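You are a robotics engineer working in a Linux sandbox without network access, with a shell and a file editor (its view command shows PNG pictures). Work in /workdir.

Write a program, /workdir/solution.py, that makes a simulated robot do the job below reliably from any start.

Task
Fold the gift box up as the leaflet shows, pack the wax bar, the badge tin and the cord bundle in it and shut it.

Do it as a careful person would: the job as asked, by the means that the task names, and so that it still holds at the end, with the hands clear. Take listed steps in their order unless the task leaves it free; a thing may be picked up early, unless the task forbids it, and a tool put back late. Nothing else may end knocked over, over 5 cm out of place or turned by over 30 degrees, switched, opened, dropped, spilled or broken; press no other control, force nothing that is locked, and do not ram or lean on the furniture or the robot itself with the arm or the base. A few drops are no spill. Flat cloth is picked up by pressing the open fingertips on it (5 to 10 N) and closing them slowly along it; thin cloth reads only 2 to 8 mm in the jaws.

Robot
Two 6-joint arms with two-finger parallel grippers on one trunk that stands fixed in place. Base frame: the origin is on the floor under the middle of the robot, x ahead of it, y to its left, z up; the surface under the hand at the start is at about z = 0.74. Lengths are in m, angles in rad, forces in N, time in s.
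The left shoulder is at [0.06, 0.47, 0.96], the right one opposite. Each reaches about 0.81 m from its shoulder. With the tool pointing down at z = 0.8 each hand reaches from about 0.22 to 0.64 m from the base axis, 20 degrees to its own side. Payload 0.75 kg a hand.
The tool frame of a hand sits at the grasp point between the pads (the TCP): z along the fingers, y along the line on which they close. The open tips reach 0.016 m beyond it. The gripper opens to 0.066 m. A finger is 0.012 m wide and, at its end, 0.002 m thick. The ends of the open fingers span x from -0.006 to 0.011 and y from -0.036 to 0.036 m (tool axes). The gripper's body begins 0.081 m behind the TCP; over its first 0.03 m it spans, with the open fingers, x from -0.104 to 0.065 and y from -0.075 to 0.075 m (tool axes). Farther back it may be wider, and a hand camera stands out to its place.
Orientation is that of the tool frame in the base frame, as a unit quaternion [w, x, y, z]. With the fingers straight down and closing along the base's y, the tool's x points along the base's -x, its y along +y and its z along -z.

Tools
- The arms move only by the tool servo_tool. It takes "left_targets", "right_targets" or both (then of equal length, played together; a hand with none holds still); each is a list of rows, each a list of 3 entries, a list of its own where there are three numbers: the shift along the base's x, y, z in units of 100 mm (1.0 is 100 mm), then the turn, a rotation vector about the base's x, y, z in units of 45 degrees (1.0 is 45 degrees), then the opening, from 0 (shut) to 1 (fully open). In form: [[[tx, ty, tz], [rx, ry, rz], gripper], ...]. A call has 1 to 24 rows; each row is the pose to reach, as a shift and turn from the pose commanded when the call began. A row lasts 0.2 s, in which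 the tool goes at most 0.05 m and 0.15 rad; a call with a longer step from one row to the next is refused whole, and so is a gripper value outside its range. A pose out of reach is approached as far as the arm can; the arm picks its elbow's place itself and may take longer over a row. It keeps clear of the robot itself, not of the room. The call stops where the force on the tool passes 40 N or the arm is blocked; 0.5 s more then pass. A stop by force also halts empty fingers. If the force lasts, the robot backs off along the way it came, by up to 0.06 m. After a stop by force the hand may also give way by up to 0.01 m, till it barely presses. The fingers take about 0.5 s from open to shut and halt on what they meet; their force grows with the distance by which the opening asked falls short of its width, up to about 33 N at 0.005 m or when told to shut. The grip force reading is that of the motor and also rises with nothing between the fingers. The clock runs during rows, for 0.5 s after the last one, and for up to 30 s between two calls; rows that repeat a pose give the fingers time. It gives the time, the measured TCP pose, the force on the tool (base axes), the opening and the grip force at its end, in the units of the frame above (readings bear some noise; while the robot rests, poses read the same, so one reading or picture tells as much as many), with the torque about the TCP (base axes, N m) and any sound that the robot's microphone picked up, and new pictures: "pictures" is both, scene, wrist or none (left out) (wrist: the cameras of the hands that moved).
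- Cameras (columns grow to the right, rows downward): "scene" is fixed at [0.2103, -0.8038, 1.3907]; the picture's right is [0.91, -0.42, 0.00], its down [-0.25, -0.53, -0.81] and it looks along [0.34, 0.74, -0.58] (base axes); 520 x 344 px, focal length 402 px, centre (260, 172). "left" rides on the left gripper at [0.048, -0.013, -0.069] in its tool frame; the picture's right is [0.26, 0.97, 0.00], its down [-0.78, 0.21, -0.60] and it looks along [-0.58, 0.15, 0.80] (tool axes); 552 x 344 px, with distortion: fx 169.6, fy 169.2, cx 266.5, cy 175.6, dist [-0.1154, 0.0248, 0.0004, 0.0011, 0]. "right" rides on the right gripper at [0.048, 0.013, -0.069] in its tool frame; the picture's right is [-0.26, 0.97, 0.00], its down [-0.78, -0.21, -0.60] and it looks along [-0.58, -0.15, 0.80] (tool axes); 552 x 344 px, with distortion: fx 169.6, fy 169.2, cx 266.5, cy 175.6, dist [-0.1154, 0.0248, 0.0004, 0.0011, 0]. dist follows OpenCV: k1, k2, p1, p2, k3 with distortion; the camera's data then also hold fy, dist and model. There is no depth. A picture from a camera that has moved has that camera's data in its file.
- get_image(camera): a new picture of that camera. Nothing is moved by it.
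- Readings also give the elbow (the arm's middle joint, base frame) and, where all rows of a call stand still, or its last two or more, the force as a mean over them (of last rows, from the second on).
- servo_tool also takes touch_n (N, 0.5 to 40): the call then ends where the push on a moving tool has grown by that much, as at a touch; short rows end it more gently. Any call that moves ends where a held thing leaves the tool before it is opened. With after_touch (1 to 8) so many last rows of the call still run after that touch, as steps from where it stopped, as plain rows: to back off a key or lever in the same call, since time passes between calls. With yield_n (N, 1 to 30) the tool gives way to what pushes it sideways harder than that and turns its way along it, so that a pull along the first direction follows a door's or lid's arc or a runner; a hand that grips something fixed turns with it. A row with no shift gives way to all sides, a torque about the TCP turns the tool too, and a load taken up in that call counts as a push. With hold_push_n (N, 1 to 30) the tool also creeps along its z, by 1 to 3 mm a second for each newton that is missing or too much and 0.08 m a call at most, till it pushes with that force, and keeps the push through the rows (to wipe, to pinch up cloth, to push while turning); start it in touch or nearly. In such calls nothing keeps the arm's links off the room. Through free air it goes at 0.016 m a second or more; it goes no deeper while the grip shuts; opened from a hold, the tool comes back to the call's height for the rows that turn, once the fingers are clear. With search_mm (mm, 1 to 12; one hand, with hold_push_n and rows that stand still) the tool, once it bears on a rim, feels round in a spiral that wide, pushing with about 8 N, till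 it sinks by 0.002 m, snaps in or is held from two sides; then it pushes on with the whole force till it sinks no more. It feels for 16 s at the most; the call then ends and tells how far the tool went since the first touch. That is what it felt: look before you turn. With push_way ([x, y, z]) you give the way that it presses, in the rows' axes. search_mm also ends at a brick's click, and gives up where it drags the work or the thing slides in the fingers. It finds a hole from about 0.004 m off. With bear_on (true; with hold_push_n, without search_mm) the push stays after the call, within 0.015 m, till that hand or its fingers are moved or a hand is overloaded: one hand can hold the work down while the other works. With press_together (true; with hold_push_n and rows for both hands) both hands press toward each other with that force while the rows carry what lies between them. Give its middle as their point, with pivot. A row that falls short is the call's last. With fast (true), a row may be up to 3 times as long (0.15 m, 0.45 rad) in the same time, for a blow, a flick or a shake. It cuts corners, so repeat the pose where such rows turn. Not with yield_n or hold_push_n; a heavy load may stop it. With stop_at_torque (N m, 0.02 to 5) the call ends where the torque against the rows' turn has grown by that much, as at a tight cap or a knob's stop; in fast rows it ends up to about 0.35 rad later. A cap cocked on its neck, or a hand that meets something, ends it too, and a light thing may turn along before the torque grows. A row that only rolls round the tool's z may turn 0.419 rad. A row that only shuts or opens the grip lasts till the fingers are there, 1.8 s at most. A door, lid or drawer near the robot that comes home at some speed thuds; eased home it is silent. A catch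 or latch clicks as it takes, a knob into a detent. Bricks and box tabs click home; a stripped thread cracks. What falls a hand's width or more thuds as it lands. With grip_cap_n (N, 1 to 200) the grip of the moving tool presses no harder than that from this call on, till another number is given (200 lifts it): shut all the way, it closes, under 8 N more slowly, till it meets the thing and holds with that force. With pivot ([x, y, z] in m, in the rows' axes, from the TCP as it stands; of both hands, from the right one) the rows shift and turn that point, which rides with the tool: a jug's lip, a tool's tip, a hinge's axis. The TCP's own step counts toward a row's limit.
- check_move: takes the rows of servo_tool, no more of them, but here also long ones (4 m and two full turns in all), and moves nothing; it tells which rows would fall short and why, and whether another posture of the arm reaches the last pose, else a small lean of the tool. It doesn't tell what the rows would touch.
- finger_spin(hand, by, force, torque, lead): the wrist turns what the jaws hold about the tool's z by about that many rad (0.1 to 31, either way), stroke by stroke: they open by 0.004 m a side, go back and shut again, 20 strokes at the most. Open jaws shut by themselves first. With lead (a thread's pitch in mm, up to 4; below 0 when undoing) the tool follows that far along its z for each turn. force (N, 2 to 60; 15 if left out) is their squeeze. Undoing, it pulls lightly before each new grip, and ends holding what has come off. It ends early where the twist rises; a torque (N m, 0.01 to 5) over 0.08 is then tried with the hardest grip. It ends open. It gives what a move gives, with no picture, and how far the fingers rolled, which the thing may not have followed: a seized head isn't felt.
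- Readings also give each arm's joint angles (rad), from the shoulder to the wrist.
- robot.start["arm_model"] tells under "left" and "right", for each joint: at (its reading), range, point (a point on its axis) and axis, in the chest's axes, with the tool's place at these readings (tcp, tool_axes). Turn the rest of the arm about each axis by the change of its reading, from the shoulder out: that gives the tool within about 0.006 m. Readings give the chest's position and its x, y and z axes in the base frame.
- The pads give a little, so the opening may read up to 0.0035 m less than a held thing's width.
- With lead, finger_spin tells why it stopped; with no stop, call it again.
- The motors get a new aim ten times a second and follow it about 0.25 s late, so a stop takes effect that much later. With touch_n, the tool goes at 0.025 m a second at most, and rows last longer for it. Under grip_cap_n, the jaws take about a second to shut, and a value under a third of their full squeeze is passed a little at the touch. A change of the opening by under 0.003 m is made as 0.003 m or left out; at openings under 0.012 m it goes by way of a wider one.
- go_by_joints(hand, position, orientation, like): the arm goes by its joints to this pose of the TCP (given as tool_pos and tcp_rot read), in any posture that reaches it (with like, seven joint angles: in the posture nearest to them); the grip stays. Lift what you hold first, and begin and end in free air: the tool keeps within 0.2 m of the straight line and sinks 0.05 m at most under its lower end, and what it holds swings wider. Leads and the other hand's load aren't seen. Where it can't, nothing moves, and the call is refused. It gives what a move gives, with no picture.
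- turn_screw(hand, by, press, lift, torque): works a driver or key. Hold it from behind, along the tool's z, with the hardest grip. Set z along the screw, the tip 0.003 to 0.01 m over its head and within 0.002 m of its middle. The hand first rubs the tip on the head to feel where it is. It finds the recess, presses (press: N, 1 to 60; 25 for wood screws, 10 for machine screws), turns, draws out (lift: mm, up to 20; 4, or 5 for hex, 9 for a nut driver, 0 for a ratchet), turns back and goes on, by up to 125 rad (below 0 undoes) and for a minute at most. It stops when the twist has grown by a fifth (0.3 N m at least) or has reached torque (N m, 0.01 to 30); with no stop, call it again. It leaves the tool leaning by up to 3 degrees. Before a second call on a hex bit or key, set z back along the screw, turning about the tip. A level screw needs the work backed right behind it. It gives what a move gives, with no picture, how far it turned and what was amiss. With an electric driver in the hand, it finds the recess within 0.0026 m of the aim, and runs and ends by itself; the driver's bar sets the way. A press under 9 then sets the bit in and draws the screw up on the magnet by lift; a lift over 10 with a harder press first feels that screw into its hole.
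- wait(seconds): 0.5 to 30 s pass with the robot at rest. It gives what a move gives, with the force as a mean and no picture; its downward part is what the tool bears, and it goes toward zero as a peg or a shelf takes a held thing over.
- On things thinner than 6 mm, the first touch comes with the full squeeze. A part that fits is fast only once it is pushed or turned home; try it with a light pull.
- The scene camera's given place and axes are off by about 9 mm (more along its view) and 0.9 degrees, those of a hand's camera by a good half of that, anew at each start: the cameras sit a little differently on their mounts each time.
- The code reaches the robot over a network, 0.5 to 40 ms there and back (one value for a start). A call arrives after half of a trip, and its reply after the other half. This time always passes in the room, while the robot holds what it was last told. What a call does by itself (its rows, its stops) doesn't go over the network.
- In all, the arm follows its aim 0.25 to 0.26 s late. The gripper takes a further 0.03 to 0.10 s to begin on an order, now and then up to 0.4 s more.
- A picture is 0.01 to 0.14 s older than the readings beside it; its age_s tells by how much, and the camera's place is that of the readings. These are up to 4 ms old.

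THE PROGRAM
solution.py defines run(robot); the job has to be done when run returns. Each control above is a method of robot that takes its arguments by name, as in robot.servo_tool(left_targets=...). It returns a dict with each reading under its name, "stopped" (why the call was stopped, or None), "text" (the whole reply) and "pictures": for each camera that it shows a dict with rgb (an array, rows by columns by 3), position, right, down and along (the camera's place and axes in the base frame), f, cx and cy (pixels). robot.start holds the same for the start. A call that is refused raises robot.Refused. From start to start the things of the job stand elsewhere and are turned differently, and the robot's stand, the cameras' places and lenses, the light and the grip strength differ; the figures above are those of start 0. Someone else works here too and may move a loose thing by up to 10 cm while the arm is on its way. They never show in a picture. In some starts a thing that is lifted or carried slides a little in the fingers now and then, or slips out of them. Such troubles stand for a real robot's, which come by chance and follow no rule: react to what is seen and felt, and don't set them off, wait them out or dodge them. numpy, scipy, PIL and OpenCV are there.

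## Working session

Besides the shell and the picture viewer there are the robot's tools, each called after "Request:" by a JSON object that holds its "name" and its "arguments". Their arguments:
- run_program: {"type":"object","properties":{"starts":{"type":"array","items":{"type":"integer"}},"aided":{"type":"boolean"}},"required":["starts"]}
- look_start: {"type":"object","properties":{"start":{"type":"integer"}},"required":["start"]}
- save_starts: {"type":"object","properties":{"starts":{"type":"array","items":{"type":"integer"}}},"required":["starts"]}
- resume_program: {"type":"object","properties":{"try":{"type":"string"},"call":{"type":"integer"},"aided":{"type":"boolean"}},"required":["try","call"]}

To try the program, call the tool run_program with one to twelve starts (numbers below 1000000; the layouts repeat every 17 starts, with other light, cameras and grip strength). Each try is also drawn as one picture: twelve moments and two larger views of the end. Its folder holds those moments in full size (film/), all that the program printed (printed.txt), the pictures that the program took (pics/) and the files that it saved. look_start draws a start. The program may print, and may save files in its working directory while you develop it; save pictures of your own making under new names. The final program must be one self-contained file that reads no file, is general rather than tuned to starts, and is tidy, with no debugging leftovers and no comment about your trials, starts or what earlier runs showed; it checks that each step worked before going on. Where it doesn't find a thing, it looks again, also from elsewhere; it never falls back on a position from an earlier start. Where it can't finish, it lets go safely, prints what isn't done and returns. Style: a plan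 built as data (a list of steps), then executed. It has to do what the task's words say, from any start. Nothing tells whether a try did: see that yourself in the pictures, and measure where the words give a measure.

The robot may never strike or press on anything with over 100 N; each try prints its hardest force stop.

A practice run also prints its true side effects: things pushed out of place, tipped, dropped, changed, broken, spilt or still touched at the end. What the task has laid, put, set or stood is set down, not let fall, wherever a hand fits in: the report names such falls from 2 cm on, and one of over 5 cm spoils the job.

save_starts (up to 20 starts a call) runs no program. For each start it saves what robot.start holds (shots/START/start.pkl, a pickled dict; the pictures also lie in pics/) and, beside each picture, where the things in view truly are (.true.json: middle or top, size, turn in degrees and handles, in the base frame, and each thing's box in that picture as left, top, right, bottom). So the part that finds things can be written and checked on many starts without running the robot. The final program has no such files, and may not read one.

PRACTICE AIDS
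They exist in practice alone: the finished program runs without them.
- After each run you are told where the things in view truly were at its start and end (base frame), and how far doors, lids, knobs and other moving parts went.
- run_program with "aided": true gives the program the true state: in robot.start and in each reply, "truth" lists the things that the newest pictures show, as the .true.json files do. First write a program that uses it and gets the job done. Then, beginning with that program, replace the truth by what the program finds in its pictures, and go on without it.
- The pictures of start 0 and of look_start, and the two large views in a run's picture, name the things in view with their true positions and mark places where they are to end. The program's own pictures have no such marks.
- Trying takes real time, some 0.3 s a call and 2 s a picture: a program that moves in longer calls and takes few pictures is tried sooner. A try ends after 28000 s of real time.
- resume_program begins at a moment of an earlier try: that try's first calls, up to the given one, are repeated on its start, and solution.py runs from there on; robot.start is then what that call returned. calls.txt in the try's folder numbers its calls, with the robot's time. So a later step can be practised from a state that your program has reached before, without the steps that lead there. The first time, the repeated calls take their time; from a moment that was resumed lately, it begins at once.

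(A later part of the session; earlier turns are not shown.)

```bash
cd /workdir && cat src/c_cam.py src/d_kin.py src/e_track.py src/e_zitems.py
```

```text
# ---------------------------------------------------------------- pictures

class Picture:
    """A camera picture with its lens, and the colour planes that the fits use."""

    def __init__(self, name, data, joints=None):
        self.name, self.joints = name, joints
        self.rgb = np.asarray(data['rgb'])
        self.size = vec(*self.rgb.shape[1::-1])
        self.focal = vec(data['f'], data.get('fy', data['f']))
        self.centre = vec(data['cx'], data['cy'])
        self.dist = vec(*data.get('dist', (0, 0, 0, 0, 0)))
        axes = orthonormal(np.array([data['right'], data['down'], data['along']], float).T)
        self.read_pose = pose(axes, 1000 * vec(*data['position']))
        smooth = cv2.GaussianBlur(self.rgb.astype(np.float32), (0, 0), 0.7) + 8
        self.value = smooth.max(2) - 8
        robot = smooth[(self.value > 15) & (self.value < max(60, np.percentile(self.value, 3)))]
        self.colour = smooth / np.median(robot / robot[:, 1:2], 0)  # white balance on the robot's grey
        red, blue = self.colour[..., 0], self.colour[..., 2]
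        warmth = np.log(red / blue)
        self.card = np.clip((warmth - 0.08) / 0.08, 0, 1) * (self.value > 35)
        self.table = np.clip((-warmth - 0.08) / 0.08, 0, 1) * (self.value > 35)
        self.lit = 1.0 * (self.value > 0.4 * np.percentile(self.value, 70))
        self.bluish = blue - 0.72 * red

    def project(self, points):
        """Pixels of points given in the camera's frame."""
        xy = points[..., :2] / np.maximum(points[..., 2:], 1.0)
        x, y = xy[..., 0], xy[..., 1]
        k1, k2, p1, p2, k3 = self.dist
        r2 = x * x + y * y
        gain = 1 + r2 * (k1 + r2 * (k2 + r2 * k3))
        bent = np.stack([x * gain + 2 * p1 * x * y + p2 * (r2 + 2 * x * x),
                         y * gain + p1 * (r2 + 2 * y * y) + 2 * p2 * x * y], -1)
        return self.centre + self.focal * bent

    def rays(self, pixels):
        """Rays through pixels, in the camera's frame."""
        K = np.array([[self.focal[0], 0, self.centre[0]], [0, self.focal[1], self.centre[1]], [0, 0, 1]])
        flat = np.asarray(pixels, float).reshape(-1, 1, 2)
        stop = (cv2.TERM_CRITERIA_COUNT, 30, 0)
        xy = cv2.undistortPointsIter(flat, K, self.dist, None, None, stop)[:, 0]
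        return np.c_[xy, np.ones(len(xy))]

    def shows(self, points, margin=3.0):
        """Which points, given in the camera's frame, lie in the field of view."""
        pixels = self.project(points)
        ahead = np.linalg.norm(points[..., :2], axis=-1) < 3 * points[..., 2] - 30
        return ahead & np.all((pixels > margin) & (pixels < self.size - 1 - margin), -1)


def sample(plane, pixels, order=1):
    return map_coordinates(plane, [pixels[..., 1], pixels[..., 0]], order=order, mode='nearest')


def gauss_newton(residual, start, prior, spread, rounds=3, soft=0.6):
    """Robust least squares with a normal prior; gives the solution and its covariance."""
    x = np.array(start, float)
    for _ in range(rounds):
        r = residual(x)
        J = np.stack([(residual(x + 0.01 * e) - r) / 0.01 for e in np.eye(len(x))], 1)
        weight = 1 / (1 + (r / soft) ** 2)
        H = (J.T * weight) @ J + np.diag(1 / spread ** 2)
        x -= np.linalg.solve(H, (J.T * weight) @ r + (x - prior) / spread ** 2)
    return x, np.linalg.inv(H)


# ---------------------------------------------------------------- hand and eye

TIP = vec(2.5, 0, 16.0)


def nominal_mount(side):
    s = 1 if side == 'right' else -1
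    axes = np.array([[-0.256 * s, 0.9666, 0], [-0.775, -0.2055 * s, -0.598], [-0.578, -0.1535 * s, 0.802]])
    return pose(orthonormal(axes.T), (48.0, 12.6 * s, -69.5))


def finger_outline(width):
    """Points on the fingertips' outline as the hand camera sees it, and their tangents (tool frame)."""
    near, far = vec(7.3, 0, 16), vec(-2.3, 0, 16)
    strut, pad = vec(0.209, 0.413, -1), vec(-0.346, 0.091, -1)
    lines = [(near + 2.2 * Y, strut, np.arange(3, 26, 2.0), 1),
             (near, far - near, vec(0.25, 0.4, 0.6, 0.75), -1),
             (far, pad, np.arange(3, 36, 3.0), -1)]
    points = np.vstack([start + np.outer(ts, way) for start, way, ts, _ in lines]) + width / 2 * Y
    tangents = np.vstack([np.tile(sign * way, (len(ts), 1)) for _, way, ts, sign in lines])
    return np.vstack([points, points * (1, -1, 1)]), unit(np.vstack([tangents, tangents * (-1, 1, -1)]))


def fit_mount(side, shots):
    """The camera's pose in the tool frame, from (picture, opening) pairs that show the fingertips."""
    nominal = nominal_mount(side)

    def mount(x):
        return pose(rot(x[:3]) @ nominal[:3, :3], nominal[:3, 3] + x[3:])

    def look(x, picture, width):
        points, tangents = finger_outline(width)
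        back = inv(mount(x))
        uv = picture.project(apply(back, points))
        way = unit(picture.project(apply(back, points + 0.1 * tangents)) - uv)
        return uv, way[:, ::-1] * (1, -1)

    x = np.zeros(6)
    for reach in (24, 16, 10, 6, 4, 2):
        offsets = np.arange(-reach, reach + 0.01, 0.25)
        found = []
        for picture, width in shots:
            uv, normal = look(x, picture, width)
            n = normal[:, None]
            grid = uv[:, None] + n * offsets[:, None]
            inside, outside = sample(picture.value, grid - n), sample(picture.value, grid + n)
            score = (outside - inside) * (sample(picture.value, grid - 2.5 * n) < 90)
            found.append((uv + normal * offsets[score.argmax(1), None], normal, score.max(1) > 15))

        def residual(x):
            return np.concatenate([np.sum((look(x, *shot)[0] - uv) * normal, 1)[good] / 0.3
                                   for shot, (uv, normal, good) in zip(shots, found)])

        x, _ = gauss_newton(residual, x, np.zeros(6), vec(0.5, 0.5, 0.5, 4, 4, 5), soft=max(reach / 1.5, 1.5))
    fitted = np.sum(abs(residual(x)) < 3) / sum(len(good) for _, _, good in found)
    return mount(x), fitted


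# ---------------------------------------------------------------- arm kinematics

UPPER_ARM, ELBOW_OFFSET, FOREARM, HAND = 305.8, 11.23, 300.0, 199.7
JOINT_RANGE = np.degrees([[-3.05, 3.05], [-1.815, 1.2217], [0.035, 3.1], [-3.05, 3.05], [-1.83, 2.199], [-3.05, 3.05]])

STIFFNESS = vec(250, 330, 250, 60, 65, 40)  # N m / rad
FRICTION = vec(0.23, 0.67, 0.48, 0.17, 0.13, 0.31)  # by so much a moving joint trails its command
SAG = np.array([[0, 0, 0], [0.86, 0.6, 0.2], [0, 0.57, 0], [0, 0, 0.41], [0, 0, 0.36], [0, 0, 0]])  # per level link


def shoulder_of(side):
    return vec(60, 470 if side == 'left' else -470, 960)


def joints_for(side, tool, near=None):
    """Joint angles for a tool pose (the wrist posture nearest to `near`), or None out of reach."""
    wrist = tool[:3, 3] - HAND * tool[:3, 2] - shoulder_of(side)
    distance = np.linalg.norm(wrist)
    if distance >= UPPER_ARM + FOREARM:
        return None
    bend = np.degrees(np.arccos((distance ** 2 - UPPER_ARM ** 2 - FOREARM ** 2) / (2 * UPPER_ARM * FOREARM)))
    inner = np.degrees(np.arcsin(FOREARM * np.sin(np.radians(bend)) / distance))
    q1 = np.degrees(np.arctan2(wrist[1], wrist[0]))
    q2 = np.degrees(np.arccos(wrist[2] / distance)) - inner - ELBOW_OFFSET
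    q3 = bend + ELBOW_OFFSET
    R = (rot(Z, q1) @ rot(Y, q2 + q3)).T @ tool[:3, :3]
    q4, q5, q6 = np.degrees([np.arctan2(R[1, 2], R[0, 2]), np.arccos(np.clip(R[2, 2], -1, 1)),
                             np.arctan2(R[2, 1], -R[2, 0])])
    s = -1 if side == 'left' else 1
    options = [vec(s * q1, q2, q3, s * q4, q5, s * q6), vec(s * q1, q2, q3, s * q4 + 180, -q5, s * q6 + 180)]
    if near is None:
        return options[0]
    options = [near + wrap(q - near) for q in options]
    return min(options, key=lambda q: np.abs(q - near).sum())


def joint_margin(q):
    return -90.0 if q is None else np.min(np.minimum(q - JOINT_RANGE[:, 0], JOINT_RANGE[:, 1] - q))


def arm_links(side, q):
    """At these joint angles: each joint's axis, a point on each axis, and the tool's pose."""
    s = -1 if side == 'left' else 1
    swing = rot(Z, s * q[0])
    forearm = swing @ rot(Y, q[1] + q[2])
    bent = forearm @ rot(Z, s * q[3]) @ rot(Y, q[4])
    shoulder = shoulder_of(side)
    elbow = shoulder + UPPER_ARM * (swing @ rot(Y, q[1] + ELBOW_OFFSET))[:, 2]
    wrist = elbow + FOREARM * forearm[:, 2]
    axes = np.array([s * Z, swing[:, 1], swing[:, 1], s * forearm[:, 2], bent[:, 1], s * bent[:, 2]])
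    points = np.array([shoulder, shoulder, elbow, wrist, wrist, wrist])
    return axes, points, pose(bent @ rot(Z, s * q[5]), wrist + HAND * bent[:, 2])


def tool_at(side, q):
    return arm_links(side, q)[2]


def give(side, q, push):
    """How far the joints give way under the arm's weight and a push of the fingertips (N)."""
    axes, points, tool = arm_links(side, q)
    links = unit(np.array([points[2] - points[1], points[3] - points[2], tool[:3, 2]]))
    sag = np.sum(SAG * (axes @ np.cross(links, -Z).T), 1)
    torque = np.sum(axes * np.cross((apply(tool, TIP) - points) / 1000, push), 1)
    return sag - np.degrees(torque / STIFFNESS)
# ---------------------------------------------------------------- tracking the box

class Outline:
    """Where a camera (posed in the box frame) should see card against the bare table."""

    def __init__(self, picture, camera, box, angles, chosen=slice(None)):
        poses = panel_poses(angles)
        stack = np.array(list(poses.values()))[EDGE_PANEL[chosen]]
        R, eye, back = stack[:, :3, :3], camera[:3, 3], inv(camera)
        middle = np.einsum('nij,nj->ni', R, EDGE_POINT[chosen]) + stack[:, :3, 3]
        outward = np.einsum('nij,nj->ni', R, EDGE_NORMAL[chosen])
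        tangent = np.cross(R[:, :, 2], outward)
        across = unit(np.cross(tangent, middle - eye))
        across *= np.where(np.sum(across * outward, 1) < 0, -1, 1)[:, None]
        face = R[:, :, 2] * np.sign(np.sum(across * R[:, :, 2], 1))[:, None]
        self.points = middle + CARD / 2 * np.where(EDGE_CREASED[chosen, None], across, face)
        self.moves = EDGE_MOVES[chosen]
        self.picture, self.back, self.poses = picture, back, poses
        self.pixels = self.project(self.points)
        way = (self.project(self.points + 0.1 * tangent) - self.pixels) / 0.1
        self.weight = np.minimum(np.linalg.norm(way, axis=1) / 0.8, 1) if picture.name != 'scene' else np.ones(len(way))
        self.normal = unit(way)[:, ::-1] * (1, -1)
        self.normal *= np.sign(np.sum(self.normal * (self.project(self.points + across) - self.pixels), 1))[:, None]
        rays = middle - eye
        far = np.linalg.norm(rays, axis=1)
        behind = apply(box, eye + rays * eye[2] / np.maximum(-rays[:, 2:], 1e-3))
        self.free = picture.shows(apply(back, self.points), 4) & (far > 70) & (abs(behind[:, :2] - TABLE_MIDDLE) < TABLE_HALF).all(1)
        pixel = far[:, None] / picture.focal[0]
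        for gap in (0.5 + 1.5 * pixel, 0.5 + 4 * pixel):
            self.free &= np.isinf(first_hit(poses, eye, self.points + across * gap))

    def project(self, points):
        return self.picture.project(apply(self.back, points))

    def agreement(self, gap=3.0):
        """For each point, from 1 (card inside and table outside) to -1 (the picture contradicts it)."""
        inside, outside = self.pixels - gap * self.normal, self.pixels + gap * self.normal
        card, table, lit = self.picture.card, self.picture.table, self.picture.lit
        wrong = np.maximum(sample(table, inside) * sample(lit, inside), sample(card, outside) * sample(lit, outside))
        return self.free * self.weight * (sample(card, inside) * sample(table, outside) - wrong)

    def match(self, reach):
        """How far along its normal each point's edge lies in the picture, and where one was found."""
        offsets = np.arange(-np.max(reach), np.max(reach) + 0.01, 0.5)
        n = self.normal[:, None]
        grid = self.pixels[:, None] + n * offsets[:, None]
        picture = self.picture
        step = sample(picture.bluish, grid + n) - sample(picture.bluish, grid - n)
        score = step * (sample(picture.card, grid - 3 * n) > 0.5) * (sample(picture.table, grid + 3 * n) > 0.5)
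        score *= abs(offsets) <= np.reshape(reach, (-1, 1))
        best = np.argmax(score * (1 - 0.4 * abs(offsets) / offsets[-1]), 1)
        near = np.maximum(score - 0.6 * score.max(1, keepdims=True), 0) * (abs(offsets - offsets[best, None]) < 1.6)
        return near @ offsets / np.maximum(near.sum(1), 1e-6), self.free & (score.max(1) > 8) & (near.sum(1) > 0)

    def slopes(self):
        """Pixels along the normals for a turn and a shift of the whole box, and for a turn of each crease."""
        pull = np.stack([np.sum((self.project(self.points + 0.01 * e) - self.pixels) * self.normal, 1) / 0.01
                         for e in np.eye(3)], 1)
        columns = []
        for name in CREASES:
            panel, T = PANELS[name], self.poses[name]
            columns.append(np.cross(self.points - apply(T, panel.point), pull) @ (T[:3, :3] @ panel.axis))
        return np.hstack([np.radians(np.cross(self.points, pull)), pull, np.radians(np.array(columns).T) * self.moves])


class Estimate:
    """A Kalman filter over the box's place, its creases, and the errors of the joints and cameras."""

    JOINTS = {'left': slice(4, 10), 'right': slice(10, 16)}
    CAMERAS = {'scene': slice(16, 22), 'left': slice(22, 28), 'right': slice(28, 34)}
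    FOLDS = slice(34, None)
    JITTER = vec(0.15, 0.15, 0.15, 0.5, 0.5, 0.5)
    locked = ()

    def __init__(self, mounts):
        self.mounts = mounts
        self.x = np.r_[0, 0, 0, TABLE_Z, np.zeros(30 + len(CREASES))]
        joints, hand = (0.3, 0.5, 0.5, 1.5, 1.8, 1.8), (0.4, 0.4, 0.4, 0.3, 0.3, 0.3)
        spread = np.r_[20, 20, 5, 1.5, joints, joints, 0.7, 0.7, 0.7, 7, 7, 7, hand, hand, [0.1] * len(CREASES)]
        self.P = np.diag(spread ** 2)

    @property
    def box(self):
        return flat_pose(*self.x[:4])

    @property
    def angles(self):
        return dict(zip(CREASES, self.x[self.FOLDS]))

    @property
    def loose(self):
        """The bent creases that nothing holds."""
        return [name for name, angle in self.angles.items() if abs(angle) > 5 and name not in self.locked]

    def offsets(self, side):
        return self.x[self.JOINTS[side]]

    def spread(self, crease):
        i = self.FOLDS.start + CREASES.index(crease)
        return np.sqrt(self.P[i, i])

    def reset(self, i, value, spread):
        self.x[i] = value
        self.P[i, :] = self.P[:, i] = 0
        self.P[i, i] = spread ** 2

    def expect_box(self, box, shift, turn):
        for i, (value, spread) in enumerate(((box[0, 3], shift), (box[1, 3], shift), (yaw_of(box), turn))):
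            self.reset(i, value, spread)

    def expect_crease(self, crease, angle, spread):
        self.reset(self.FOLDS.start + CREASES.index(crease), angle, spread)

    def lock(self, angles):
        self.locked = (*self.locked, *angles)
        for crease, angle in angles.items():
            self.expect_crease(crease, angle, 0.1)

    def loosen(self):
        """Allow for small moves of the box, its bent creases and the joints since the last look."""
        joints = [0.03, 0.04, 0.04, 0.12, 0.12, 0.12]
        creases = [0.3 * (name in self.loose) for name in CREASES]
        self.P += np.diag(np.r_[0.8, 0.8, 0.25, 0, joints, joints, np.zeros(18), creases] ** 2)

    def camera(self, picture, x=None):
        """The true pose of the camera that took a picture."""
        x = self.x if x is None else x
        error = x[self.CAMERAS[picture.name]]
        if picture.name == 'scene':
            return pose(rot(error[:3]) @ picture.read_pose[:3, :3], picture.read_pose[:3, 3] + error[3:])
        tool = tool_at(picture.name, picture.joints + x[self.JOINTS[picture.name]])
        R = rot(error[:3])
        return tool @ pose(R, TIP - R @ TIP + error[3:]) @ self.mounts[picture.name]

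    def view(self, picture, u):
        """The camera's pose in the box frame; u is the state followed by this one picture's own error."""
        return inv(flat_pose(*u[:4])) @ self.camera(picture, u) @ pose(rot(u[-6:-3]), u[-3:])

    def outline(self, picture, u, chosen=slice(None)):
        return Outline(picture, self.view(picture, u), flat_pose(*u[:4]), dict(zip(CREASES, u[self.FOLDS])), chosen)

    def slopes(self, picture, u, outline):
        """Pixels along the outline's normals for a change of each entry of u."""
        H = np.zeros((6 + len(CREASES), len(u)))
        H[6:, self.FOLDS.start:-6] = np.eye(len(CREASES))
        here = self.view(picture, u)
        used = np.r_[0:4, self.JOINTS.get(picture.name, slice(0, 0)), self.CAMERAS[picture.name], -6:0]
        for i in used:
            move = here @ inv(self.view(picture, u + 0.01 * np.eye(len(u))[i]))
            H[:6, i] = np.r_[rotvec(move), move[:3, 3]] / 0.01
        return outline.slopes() @ H

    def scan(self, picture, u, crease, spread):
        """The angle of a doubtful crease at which the outline agrees best with the picture."""
        i = self.FOLDS.start + CREASES.index(crease)
        chosen = EDGE_MOVES[:, CREASES.index(crease)]
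        angles = np.arange(max(u[i] - 4 * spread, -60 if 'ear' in crease else 0), u[i] + 3 * spread, 2.0)
        scores = [self.outline(picture, u + (a - u[i]) * np.eye(len(u))[i], chosen).agreement().sum()
                  - 0.5 * ((a - u[i]) / spread) ** 2 for a in angles]
        return angles[np.argmax(scores)] if max(scores) > 3 else u[i]

    def fit(self, picture):
        """The state that explains a picture best, its covariance, and how many outline points agree and disagree."""
        prior = np.r_[self.x, np.zeros(6)]
        P = block_diag(self.P, np.diag(self.JITTER ** 2))
        known, u = np.linalg.inv(P), prior.copy()
        doubtful = [name for name in CREASES if self.spread(name) > 6]
        firm = ~EDGE_MOVES[:, [CREASES.index(name) for name in doubtful]].any(1)
        for turn, limit in enumerate((40, 26, 14, 7, 4, 5, 3, 2.5)):
            if turn == 5:
                for name in doubtful:
                    u[self.FOLDS.start + CREASES.index(name)] = self.scan(picture, u, name, self.spread(name))
            outline = self.outline(picture, u)
            J = self.slopes(picture, u, outline)
            reach = np.minimum(2.5 + 3.5 * np.sqrt(np.sum((J @ P) * J, 1)), limit)
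            gaps, found = outline.match(reach)
            found &= firm | (turn >= 5)
            J, gaps, step = J[found], gaps[found], np.zeros(len(u))
            for soft in (max(limit / 2, 1.0), max(limit / 4, 0.8), max(limit / 6, 0.6)):
                weight = outline.weight[found] / (1 + ((gaps - J @ step) / soft) ** 2) / 1.2 ** 2
                information = known + (J.T * weight) @ J
                step = np.linalg.solve(information, (J.T * weight) @ gaps + known @ (prior - u))
            u += step
        agreement = self.outline(picture, u).agreement()
        surprise = (u - prior) @ known @ (u - prior)
        return u[:-6], np.linalg.inv(information)[:-6, :-6], agreement.clip(0).sum(), -agreement.clip(None, 0).sum(), surprise

    def update(self, picture):
        """Take a picture in if it shows the box about where it is thought to be; gives how well it agrees."""
        x, P, right, wrong, surprise = self.fit(picture)
        score = right - 3 * wrong - 10 - 5 * max(surprise - 60, 0)
        if score > 0:
            self.x, self.P = x, P
        return score if score > 0 or wrong > 15 or surprise > 60 else 0

    def search(self, pictures, shift, turn):
        """Places within so much of the expected one, best first, where the box would cover card and no table."""
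        points = card_points(self.angles, 9)[::8]
        steps = np.arange(-shift, shift + 1, 14.0)
        shifts = np.array([(dx, dy, 0) for dx in steps for dy in steps])
        views = [(p, inv(self.camera(p)), p.card - 1.5 * p.table) for p in pictures]
        found = []
        for yaw in self.x[2] + np.arange(-turn, turn + 1, 6.0):
            places = apply(flat_pose(*self.x[:2], yaw, self.x[3]), points) + shifts[:, None]
            score = np.zeros(len(shifts))
            for picture, back, plane in views:
                seen = apply(back, places)
                score += np.sum(sample(plane, picture.project(seen), 0) * picture.shows(seen, 0), 1)
            found.append((score.max(), *(self.x[:2] + shifts[score.argmax(), :2]), yaw))
        return [flat_pose(*place) for _, *place in sorted(found, reverse=True)[:4]]


# ---------------------------------------------------------------- the things to pack

def corners(xs, ys, zs):
    return [(x, y, z) for x in xs for y in ys for z in zs]


def ring(count):
    angles = np.arange(count) * 2 * np.pi / count
    return np.c_[np.cos(angles), np.sin(angles)]


class Item:
    """A thing to pack, known by a colour; `hull` spans its part of that colour, with x along its length."""

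    def __init__(self, name, length, width, hull, shows):
        self.name, self.length, self.width, self.hull, self.shows = name, length, width, np.array(hull, float), shows
        self.symmetry = 180 if length > width else 30

    def grips(self, place, step=None):
        return [place @ pose(rot(Z, turn)) @ grip_pose((0, 0, 4), Y) for turn in range(0, 360, step or self.symmetry)]

    def patch(self, picture, camera):
        """The pixels of the largest patch of this colour on the table, or None."""
        red, _, blue = np.moveaxis(np.log(picture.colour / picture.colour[..., 1:2]), -1, 0)
        cast = np.median((blue - red)[picture.table > 0.9]) if picture.table.max() > 0.9 else 0.35
        mask = self.shows(red, blue, cast) & (picture.value > 45)
        pixels = np.argwhere(cv2.morphologyEx(mask.astype(np.uint8), cv2.MORPH_OPEN, np.ones((2, 2))))[:, ::-1] - 0.5
        if len(pixels) < 12:
            return None
        rays = picture.rays(pixels) @ camera[:3, :3].T
        depth = (TABLE_Z + 15 - camera[2, 3]) / np.minimum(rays[:, 2], -1e-3)
        spots = (camera[:3, 3] + depth[:, None] * rays)[:, :2]
        on_table = np.all((spots > (170, -650)) & (spots < (800, 450)), 1)
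        area = on_table * (depth / picture.focal[0]) ** 2
        some = spots[::len(spots) // 200 + 1]
        near = np.linalg.norm(some[:, None] - spots, axis=2) < self.length
        chosen = near[np.argmax(near @ area)] & on_table
        if area[chosen].sum() < 150 or chosen.sum() < 12:
            return None
        return pixels[chosen], spots[chosen].mean(0)

    def locate(self, picture, camera, floor=TABLE_Z):
        """The thing's pose from one picture and by how many mm its outline misses."""
        patch = self.patch(picture, camera)
        if patch is None:
            return None, np.inf
        pixels, middle = patch
        ways = ring(24).T
        reach = np.max(pixels @ ways, 0) + 0.4
        pixel = np.linalg.norm(camera[:3, 3] - (*middle, floor)) / picture.focal[0]

        def residual(x):
            return np.max(picture.project(apply(inv(camera) @ flat_pose(*x, floor), self.hull)) @ ways, 0) - reach
        starts = [vec(*middle, yaw) for yaw in (0, 45, 90, 135)]
        fits = [gauss_newton(residual, x, x, vec(50, 50, 90), 6, 3.0)[0] for x in starts]
        best = min(fits, key=lambda x: np.abs(residual(x)).mean())
        return flat_pose(*best, floor), np.abs(residual(best)).mean() * pixel


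BAR = Item('wax bar', 85, 40, corners((-42.5, 42.5), (-20, 20), (0, 19)),
           lambda red, blue, cast: (red > 0.02) & (blue > 0.22))
TIN = Item('badge tin', 50, 50, [(*(25 * way), z) for way in ring(24) for z in (12, 19)],
           lambda red, blue, cast: (red < -0.1) & (blue - red > cast + 0.14))
CORD = Item('cord bundle', 80, 45, corners((-28, 28), (-22.5, 22.5), (6, 12)) + corners((-28, 28), (-17, 17), (1, 17)),
            lambda red, blue, cast: red > 0.45)
ITEMS = (BAR, TIN, CORD)
```

```bash
cd /workdir && cat exp/devkit.py exp/f2.py exp/f4.py exp/f9.py build.sh w/lg.sh w/ed.py; ls runs | tail -20; ls runs/045_start3 runs/045_start3/film
```

```text
import pickle,signal,sys,copy,traceback,time
np.set_printoptions(precision=1,suppress=True,linewidth=220)
def _too_long(*a): raise TimeoutError('watchdog')
SH={'back wall':'back','right back ear':'back ear+','left back ear':'back ear-','lid':'lid','right side':'side+','left side':'side-','right lid wing':'wing+','left lid wing':'wing-','front wall':'front','right front ear':'front ear+','left front ear':'front ear-','wall top':'rim','inner wall':'inner','lid flap':'flap'}
AB=lambda n: n.replace('front ear','fe').replace('back ear','be').replace('side','s').replace('wing','w')
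class Spy:
    def __init__(s,r,n=0): s.r=r; s.start=r.start; s.n=n; s.ang={}; s.T={}; s.Bt=None; s.t=0; s.last={}; s.note(r.start); s.Refused=getattr(r,'Refused',Exception)
    def note(s,r):
        s.last=r; s.t=r.get('t',s.t); T={t['name']:t for t in r.get('truth',[])}; s.T.update(T)
        s.ang.update({SH[n[9:]]:t['now'] for n,t in T.items() if n[9:] in SH})
        if 'gift box' in T: b=T['gift box']; s.Bt=flat_pose(b['centre'][0]*1e3,b['centre'][1]*1e3,b['yaw']); s.tilt=b['tilt']; s.bz=b['centre'][2]*1e3-741.5
    def __getattr__(s,k):
        f=getattr(s.r,k)
        def g(**a):
            s.n+=1
            if s.n>3000: raise TimeoutError('too many calls')
            r=f(**a); s.note(r); return r
        return g
D=type('D',(),{})(); D.log=[]; D.verbose=1; D.fine=.9; D.shown={}; D.depth=0
def _truth():
    sp=D.spy
    if sp.Bt is None: return ''
    ch={n:a for n,a in sp.ang.items() if abs(a-D.shown.get(n,0))>D.fine}; D.shown.update(ch)
    return f"| {sp.Bt[0,3]:.0f},{sp.Bt[1,3]:.0f},{yaw_of(sp.Bt):.0f}"+(f" tilt{sp.tilt} z{sp.bz:.0f}" if sp.tilt or abs(sp.bz)>1.2 else '')+' '+' '.join(f"{AB(n)}={a:.{1 if D.fine<.5 else 0}f}" for n,a in ch.items())
def _caller():
    f=sys._getframe(2); names=[]
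    while f and not isinstance(f.f_locals.get('self',f.f_locals.get('j')),Job):
        names.append(f.f_code.co_name); f=f.f_back
    return (f"{f.f_code.co_name}." if f else '')+(names[-1] if names else '')
def _show(arm,tag):
    B=inv(arm.estimate.box); T=B@arm.tool; w=arm.opening; r=D.spy.last
    extra=[l[:90] for l in r.get('text','').split('\n') if l and not l.startswith(('t:','left_','right_','chest','truth','right joints','left joints','stops so far'))]
    e=apply(B,tip_of(arm.tool))-apply(B,tip_of(arm.aim)); F=B[:3,:3]@arm.force
    print(f"#{D.spy.n} {D.spy.t:.0f}s {tag} {arm.side[0]} [{' '.join('%.0f'%v for v in tip_of(T))}] L{np.degrees(np.arccos(min(1,-T[2,2]))):.0f} e[{' '.join('%.1f'%v for v in e)}] F[{' '.join('%.0f'%v for v in F)}]{(' M[%.1f %.1f]'%tuple((B[:3,:3]@arm.moment)[:2])) if D.fine<.3 else ''} w{w:.1f}/{arm.grip:.0f}",_truth(),*extra)
_send,_wait,_update=Arm.send,Arm.wait,Estimate.update
def send(self,*a,**k):
    tag=_caller(); D.depth+=1
    try: r=_send(self,*a,**k)
    except Trouble: D.depth==1 and _show(self,tag+' HALT'); raise
    finally: D.depth-=1
    if k.get('pictures','none')=='none' and not D.depth: _show(self,tag)
    return r
def wait(self,seconds): _wait(self,seconds); _show(self,'wait')
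def update(self,p):
    x0,P0=self.x.copy(),self.P.copy(); f=self.fit(p); keep=self.fit; self.fit=lambda p: f
    try: ok=_update(self,p)
    finally: del self.fit
    _keep(p,x0,P0,self)
    ang=' '.join(f"{AB(n)}={a:.0f}({D.spy.ang.get(n,0):.0f})" for n,a in self.angles.items() if abs(a-x0[34+CREASES.index(n)])>1 or abs(a-D.spy.ang.get(n,a))>3)
    err='' if D.spy.Bt is None else wrap(self.x[:3]-(*D.spy.Bt[:2,3],yaw_of(D.spy.Bt)))
    print(f"#{D.spy.n} look {p.name[0]} {f[2]:.0f}/{f[3]:.0f}/{f[4]:.0f}{'' if ok>0 else ' REJECTED' if ok else ' blind'} moved{wrap(self.x[:3]-x0[:3])} err{err} {ang}")
    return ok
def _keep(p,x0,P0,est):
    name=f'my_{D.spy.n:03d}_{p.name}.png'
    if not D.dry: cv2.imwrite(name,p.rgb[...,::-1])
    D.log.append(dict(n=D.spy.n,file=name,name=p.name,joints=p.joints,data={k:v for k,v in p._data.items() if k!='rgb'},x0=x0,P0=P0,x=est.x.copy(),P=est.P.copy(),mounts=est.mounts,ang=dict(D.spy.ang),Bt=D.spy.Bt,T=copy.deepcopy(D.spy.T)))
_pic=Picture.__init__
def pic_init(self,name,data,joints=None): _pic(self,name,data,joints); self._data=data
Arm.send,Arm.wait,Estimate.update,Picture.__init__=send,wait,update,pic_init
_spot=Job.spot
def spot(self,item,pictures,*a):
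    m=_spot(self,item,pictures,*a); t=D.spy.T.get(item.name); P=self.places.get(item.name)
    if pictures is not getattr(self,'first',None):
        for p in pictures: _keep(p,self.estimate.x.copy(),self.estimate.P.copy(),self.estimate)
    print(f"#{D.spy.n} spot {item.name[:3]} miss {m:.1f}",'' if P is None else f"at {P[0,3]:.0f},{P[1,3]:.0f},{wrap(yaw_of(P),180):.0f}",'' if not t else f"true {t['centre'][0]*1e3:.0f},{t['centre'][1]*1e3:.0f},{wrap(t['yaw'],180):.0f} z{t['centre'][2]*1e3:.0f} tilt{t['tilt']}")
    return m
Job.spot=spot
def snap(job,arm,which='both'):
    for p in arm.pictures(which): _keep(p,job.estimate.x.copy(),job.estimate.P.copy(),job.estimate)
    print(f'#{D.spy.n} snap',_truth())
def freeze(job):
    def flat(o):
        if isinstance(o,Arm): return ('ARM',o.side)
        if isinstance(o,dict): return {k:flat(v) for k,v in o.items()}
        if hasattr(o,'__dict__') and type(o).__name__ in globals(): return ('OBJ',type(o).__name__,flat(o.__dict__))
        if isinstance(o,list): return [flat(v) for v in o]
        return o
    return pickle.dumps(dict(job=flat({k:v for k,v in job.__dict__.items() if k not in('robot','arms','estimate','first')}),est=job.estimate.__dict__,
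        arms={s:{k:v for k,v in a.__dict__.items() if k not in('robot','estimate')} for s,a in job.arms.items()},n=D.spy.n,ang=D.spy.ang))
def thaw(state,robot):
    d=pickle.loads(state); job=Job.__new__(Job); job.robot=D.spy=Spy(robot,d['n']); D.spy.ang={**d['ang'],**D.spy.ang}; D.shown=dict(D.spy.ang)
    job.estimate=Estimate.__new__(Estimate); job.estimate.__dict__=d['est']; job.arms={}
    for s,v in d['arms'].items():
        a=job.arms[s]=Arm.__new__(Arm); a.__dict__=v; a.robot=job.robot; a.estimate=job.estimate
    def un(o):
        if isinstance(o,tuple) and o and isinstance(o[0],str) and o[0]=='ARM': return job.arms[o[1]]
        if isinstance(o,tuple) and o and isinstance(o[0],str) and o[0]=='OBJ': x=globals()[o[1]].__new__(globals()[o[1]]); x.__dict__=un(o[2]); return x
        if isinstance(o,dict): return {k:un(v) for k,v in o.items()}
        if isinstance(o,list): return [un(v) for v in o]
        return o
    job.__dict__.update(un(d['job'])); return job
def dev_run(robot,steps,real=3600):
    """steps: list of (name, function of the job)"""
    signal.signal(signal.SIGALRM,_too_long); signal.alarm(real); signal.signal(signal.SIGVTALRM,_too_long); signal.setitimer(signal.ITIMER_VIRTUAL,900)
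    import io,builtins; D.out=io.StringIO(); keep=sys.stdout
    if type(robot).__name__!='Fake': sys.stdout=D.out
    D.dry=type(robot).__name__=='Fake'; states={}; t0=time.time()
    if STATE: job=thaw(STATE,robot); steps=steps[[n for n,_ in steps].index(FROM):]
    else: D.spy=Spy(robot); job=Job(D.spy)
    if D.dry: robot.attach(job)
    try:
        for name,f in steps:
            states[name]=(D.spy.n,freeze(job)); print(f'== {name} at call {D.spy.n}'); f(job)
        states['END']=(D.spy.n,freeze(job))
    except Exception as e: print('FAILED',repr(e)[:150],[(f.name,f.lineno) for f in traceback.extract_tb(e.__traceback__)][1:])
    finally:
        signal.alarm(0)
        if not D.dry: pickle.dump(D.log,open('log.pkl','wb')); pickle.dump(states,open('states.pkl','wb'))
        print('END call',D.spy.n,f'real {time.time()-t0:.0f}s',' '.join(f"{AB(n)}={a:.0f}" for n,a in D.spy.ang.items()))
        sys.stdout=keep
        if not D.dry: open('log.txt','w').write(D.out.getvalue()); print(''.join(D.out.getvalue().splitlines(True)[-2:]))
def chain(j,arm):
    if D.dry: return
    T=inv(j.box)@arm.tool; tips=[apply(T,TIP+s*arm.opening/2*Y) for s in (1,-1)]; tips.sort(key=lambda p:p[1]); P=panel_poses(D.spy.ang)
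    a=apply(inv(P['inner']),tips[1]); b=apply(inv(P['front']),tips[0])
    print(f"   inner r {-a[1]-INNER_Y:.0f} off {-a[2]:.1f}  outer r {-b[1]-HALF_D:.0f} off {-b[2]:.1f}  front {D.spy.ang['front']:.0f} curl {D.spy.ang['rim']+D.spy.ang['inner']:.0f}")
def s_raise(j):
    flap=Flap('inner',0); flap=j.easiest(j.left,[Flap('inner',r) for r in (0,180)],lambda f:[j.box@f.pinch(24,a) for a in (130,90,45)]); j.roll=flap.roll
    j.hold_down(j.right,215,20); j.look_at_flap(j.left,flap); j.raise_front(j.left,flap); j.look(j.left,'both')
def s_roll(j): j.roll_over(j.left,Flap('inner',j.roll)); j.lift_off(j.right); j.look(j.right,'both')
STEPS=[('find',lambda j:(j.find_box(),j.find_items())),('park',lambda j:j.park(j.left)),
 ('side1',lambda j:j.fold('side'+j.near,88.5,157)),
 ('side2',lambda j:j.fold('side'+j.far,88.5,157,150,165)),
 ('clear',lambda j:j.clear_away()),
 ('middle',lambda j:j.bring_box(MIDDLE)),
 ('backears',lambda j:j.tuck_ears('back')),
 ('startfront',lambda j:j.start_front()),
 ('frontears',lambda j:j.tuck_ears('front')),
 ('raise',s_raise),('roll',s_roll),
]
def run(robot): dev_run(robot,STEPS,3000)
def latch(j,arm):
    arm.follow(Stop(opening=0), Stop(), Stop(), Stop(), grip_cap_n=200); arm.wait(1)
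    arm.follow(Stop(push=-25*Z),Stop(),Stop()); arm.wait(2)
    for cap in (18,14,11,8,6):
        arm.follow(Stop(),Stop(),Stop(),grip_cap_n=cap); arm.wait(1)
    snap(j,arm)
    arm.follow(Stop(push=NO_PUSH),Stop(),grip_cap_n=200)
def s_roll(j): j.roll_over(j.left,Flap('inner',j.roll))
STEPS=[('roll',s_roll)]
def run(robot): D.fine=.4; dev_run(robot,STEPS,3000)
def s_off(j):
    j.estimate.lock(LATCHED)
    for n in ('back','lid','flap','wing+','wing-'): j.estimate.expect_crease(n,0,.1)
    j.lift_off(j.right); j.park(j.left); j.look(j.right,'both')
def s_hold(j): D.fine=.4; j.hold_tray()
STEPS=[('off',s_off),
 ('wing1',lambda j:j.fold('wing-',87,156,180)),
 ('wing2',lambda j:j.fold('wing+',87,156,180)),
 ('flap',lambda j:j.fold('flap',50,110,180)),('topack',lambda j:j.bring_box(PACKING)),
 ('cord',lambda j:j.pack(CORD)),('bar',lambda j:j.pack(BAR)),('tin',lambda j:j.pack(TIN)),
 ('toshut',lambda j:j.bring_box(SHUTTING)),
 ('hold',s_hold),('lift',lambda j:j.lift_lid()),('swing',lambda j:(setattr(D,'fine',.4),j.swing_lid())),('tuck',lambda j:(setattr(D,'fine',.4),j.tuck_flap())),('shut',lambda j:j.shut_lid()),
]
def run(robot): dev_run(robot,STEPS,3000)
#!/bin/bash
# build.sh EXP [RUNDIR STEP [FROM]]
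cd /workdir; cat src/[a-z]_*.py exp/devkit.py exp/$1.py > solution.py
python3 - "$@" >> solution.py <<'Q'
import sys,pickle
if len(sys.argv)>2:
    n,st=pickle.load(open(f'/workdir/runs/{sys.argv[2]}/states.pkl','rb'))[sys.argv[3]]
    print('STATE=',repr(st)); print('FROM=',repr(sys.argv[-1])); print('resume',sys.argv[2],'call',n,file=sys.stderr)
else: print('STATE=None')
Q
grep -n "while " src/*.py exp/$1.py | grep -v '#' | grep -v '"""'
true
#!/bin/bash
# lg.sh RUN START [from-step] [grep -v pattern]
f=$(ls -d /workdir/runs/$(printf %03d $1)_start$2*)/log.txt
sed -n "/== ${3:-}/,\$p" $f | grep -Ev "${4:-^$}" | sed 's/\.follow//' | cut -c1-170
def edit(path):
    global s,P
    P='/workdir/'+path; s=open(P).read()
def save(): open(P,'w').write(s)
def swap(start,end,new):
    global s
    a=s.index(start); b=s.index(end,a) if end else len(s); s=s[:a]+new+s[b:]; save()
def rep(a,b):
    global s
    assert a in s,a
    s=s.replace(a,b); save()
029_start2
029_start7
030_start7
031_start7
032_start3
032_start7
033_start3
033_start7
034_start3
035_start3
036_start3
037_start3
038_start3
039_start3
040_start3
041_start3
042_start3
043_start3
044_start3
045_start3
runs/045_start3:
calls.txt
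film
film.png
log.pkl
log.txt
my_758_left.png
my_758_scene.png
my_759_left.png
my_759_scene.png
my_761_left.png
my_761_scene.png
my_763_left.png
my_763_scene.png
my_766_left.png
my_766_scene.png
my_767_left.png
my_767_scene.png
my_769_left.png
my_769_scene.png
pics
printed.txt
solution.py
states.pkl

runs/045_start3/film:
00_1042s.png
01_1098s.png
02_1220s.png
03_1284s.png
04_1353s.png
05_1500s.png
06_1556s.png
07_1564s.png
08_1566s.png
09_1578s.png
10_1582s.png
11_1590s.png
```

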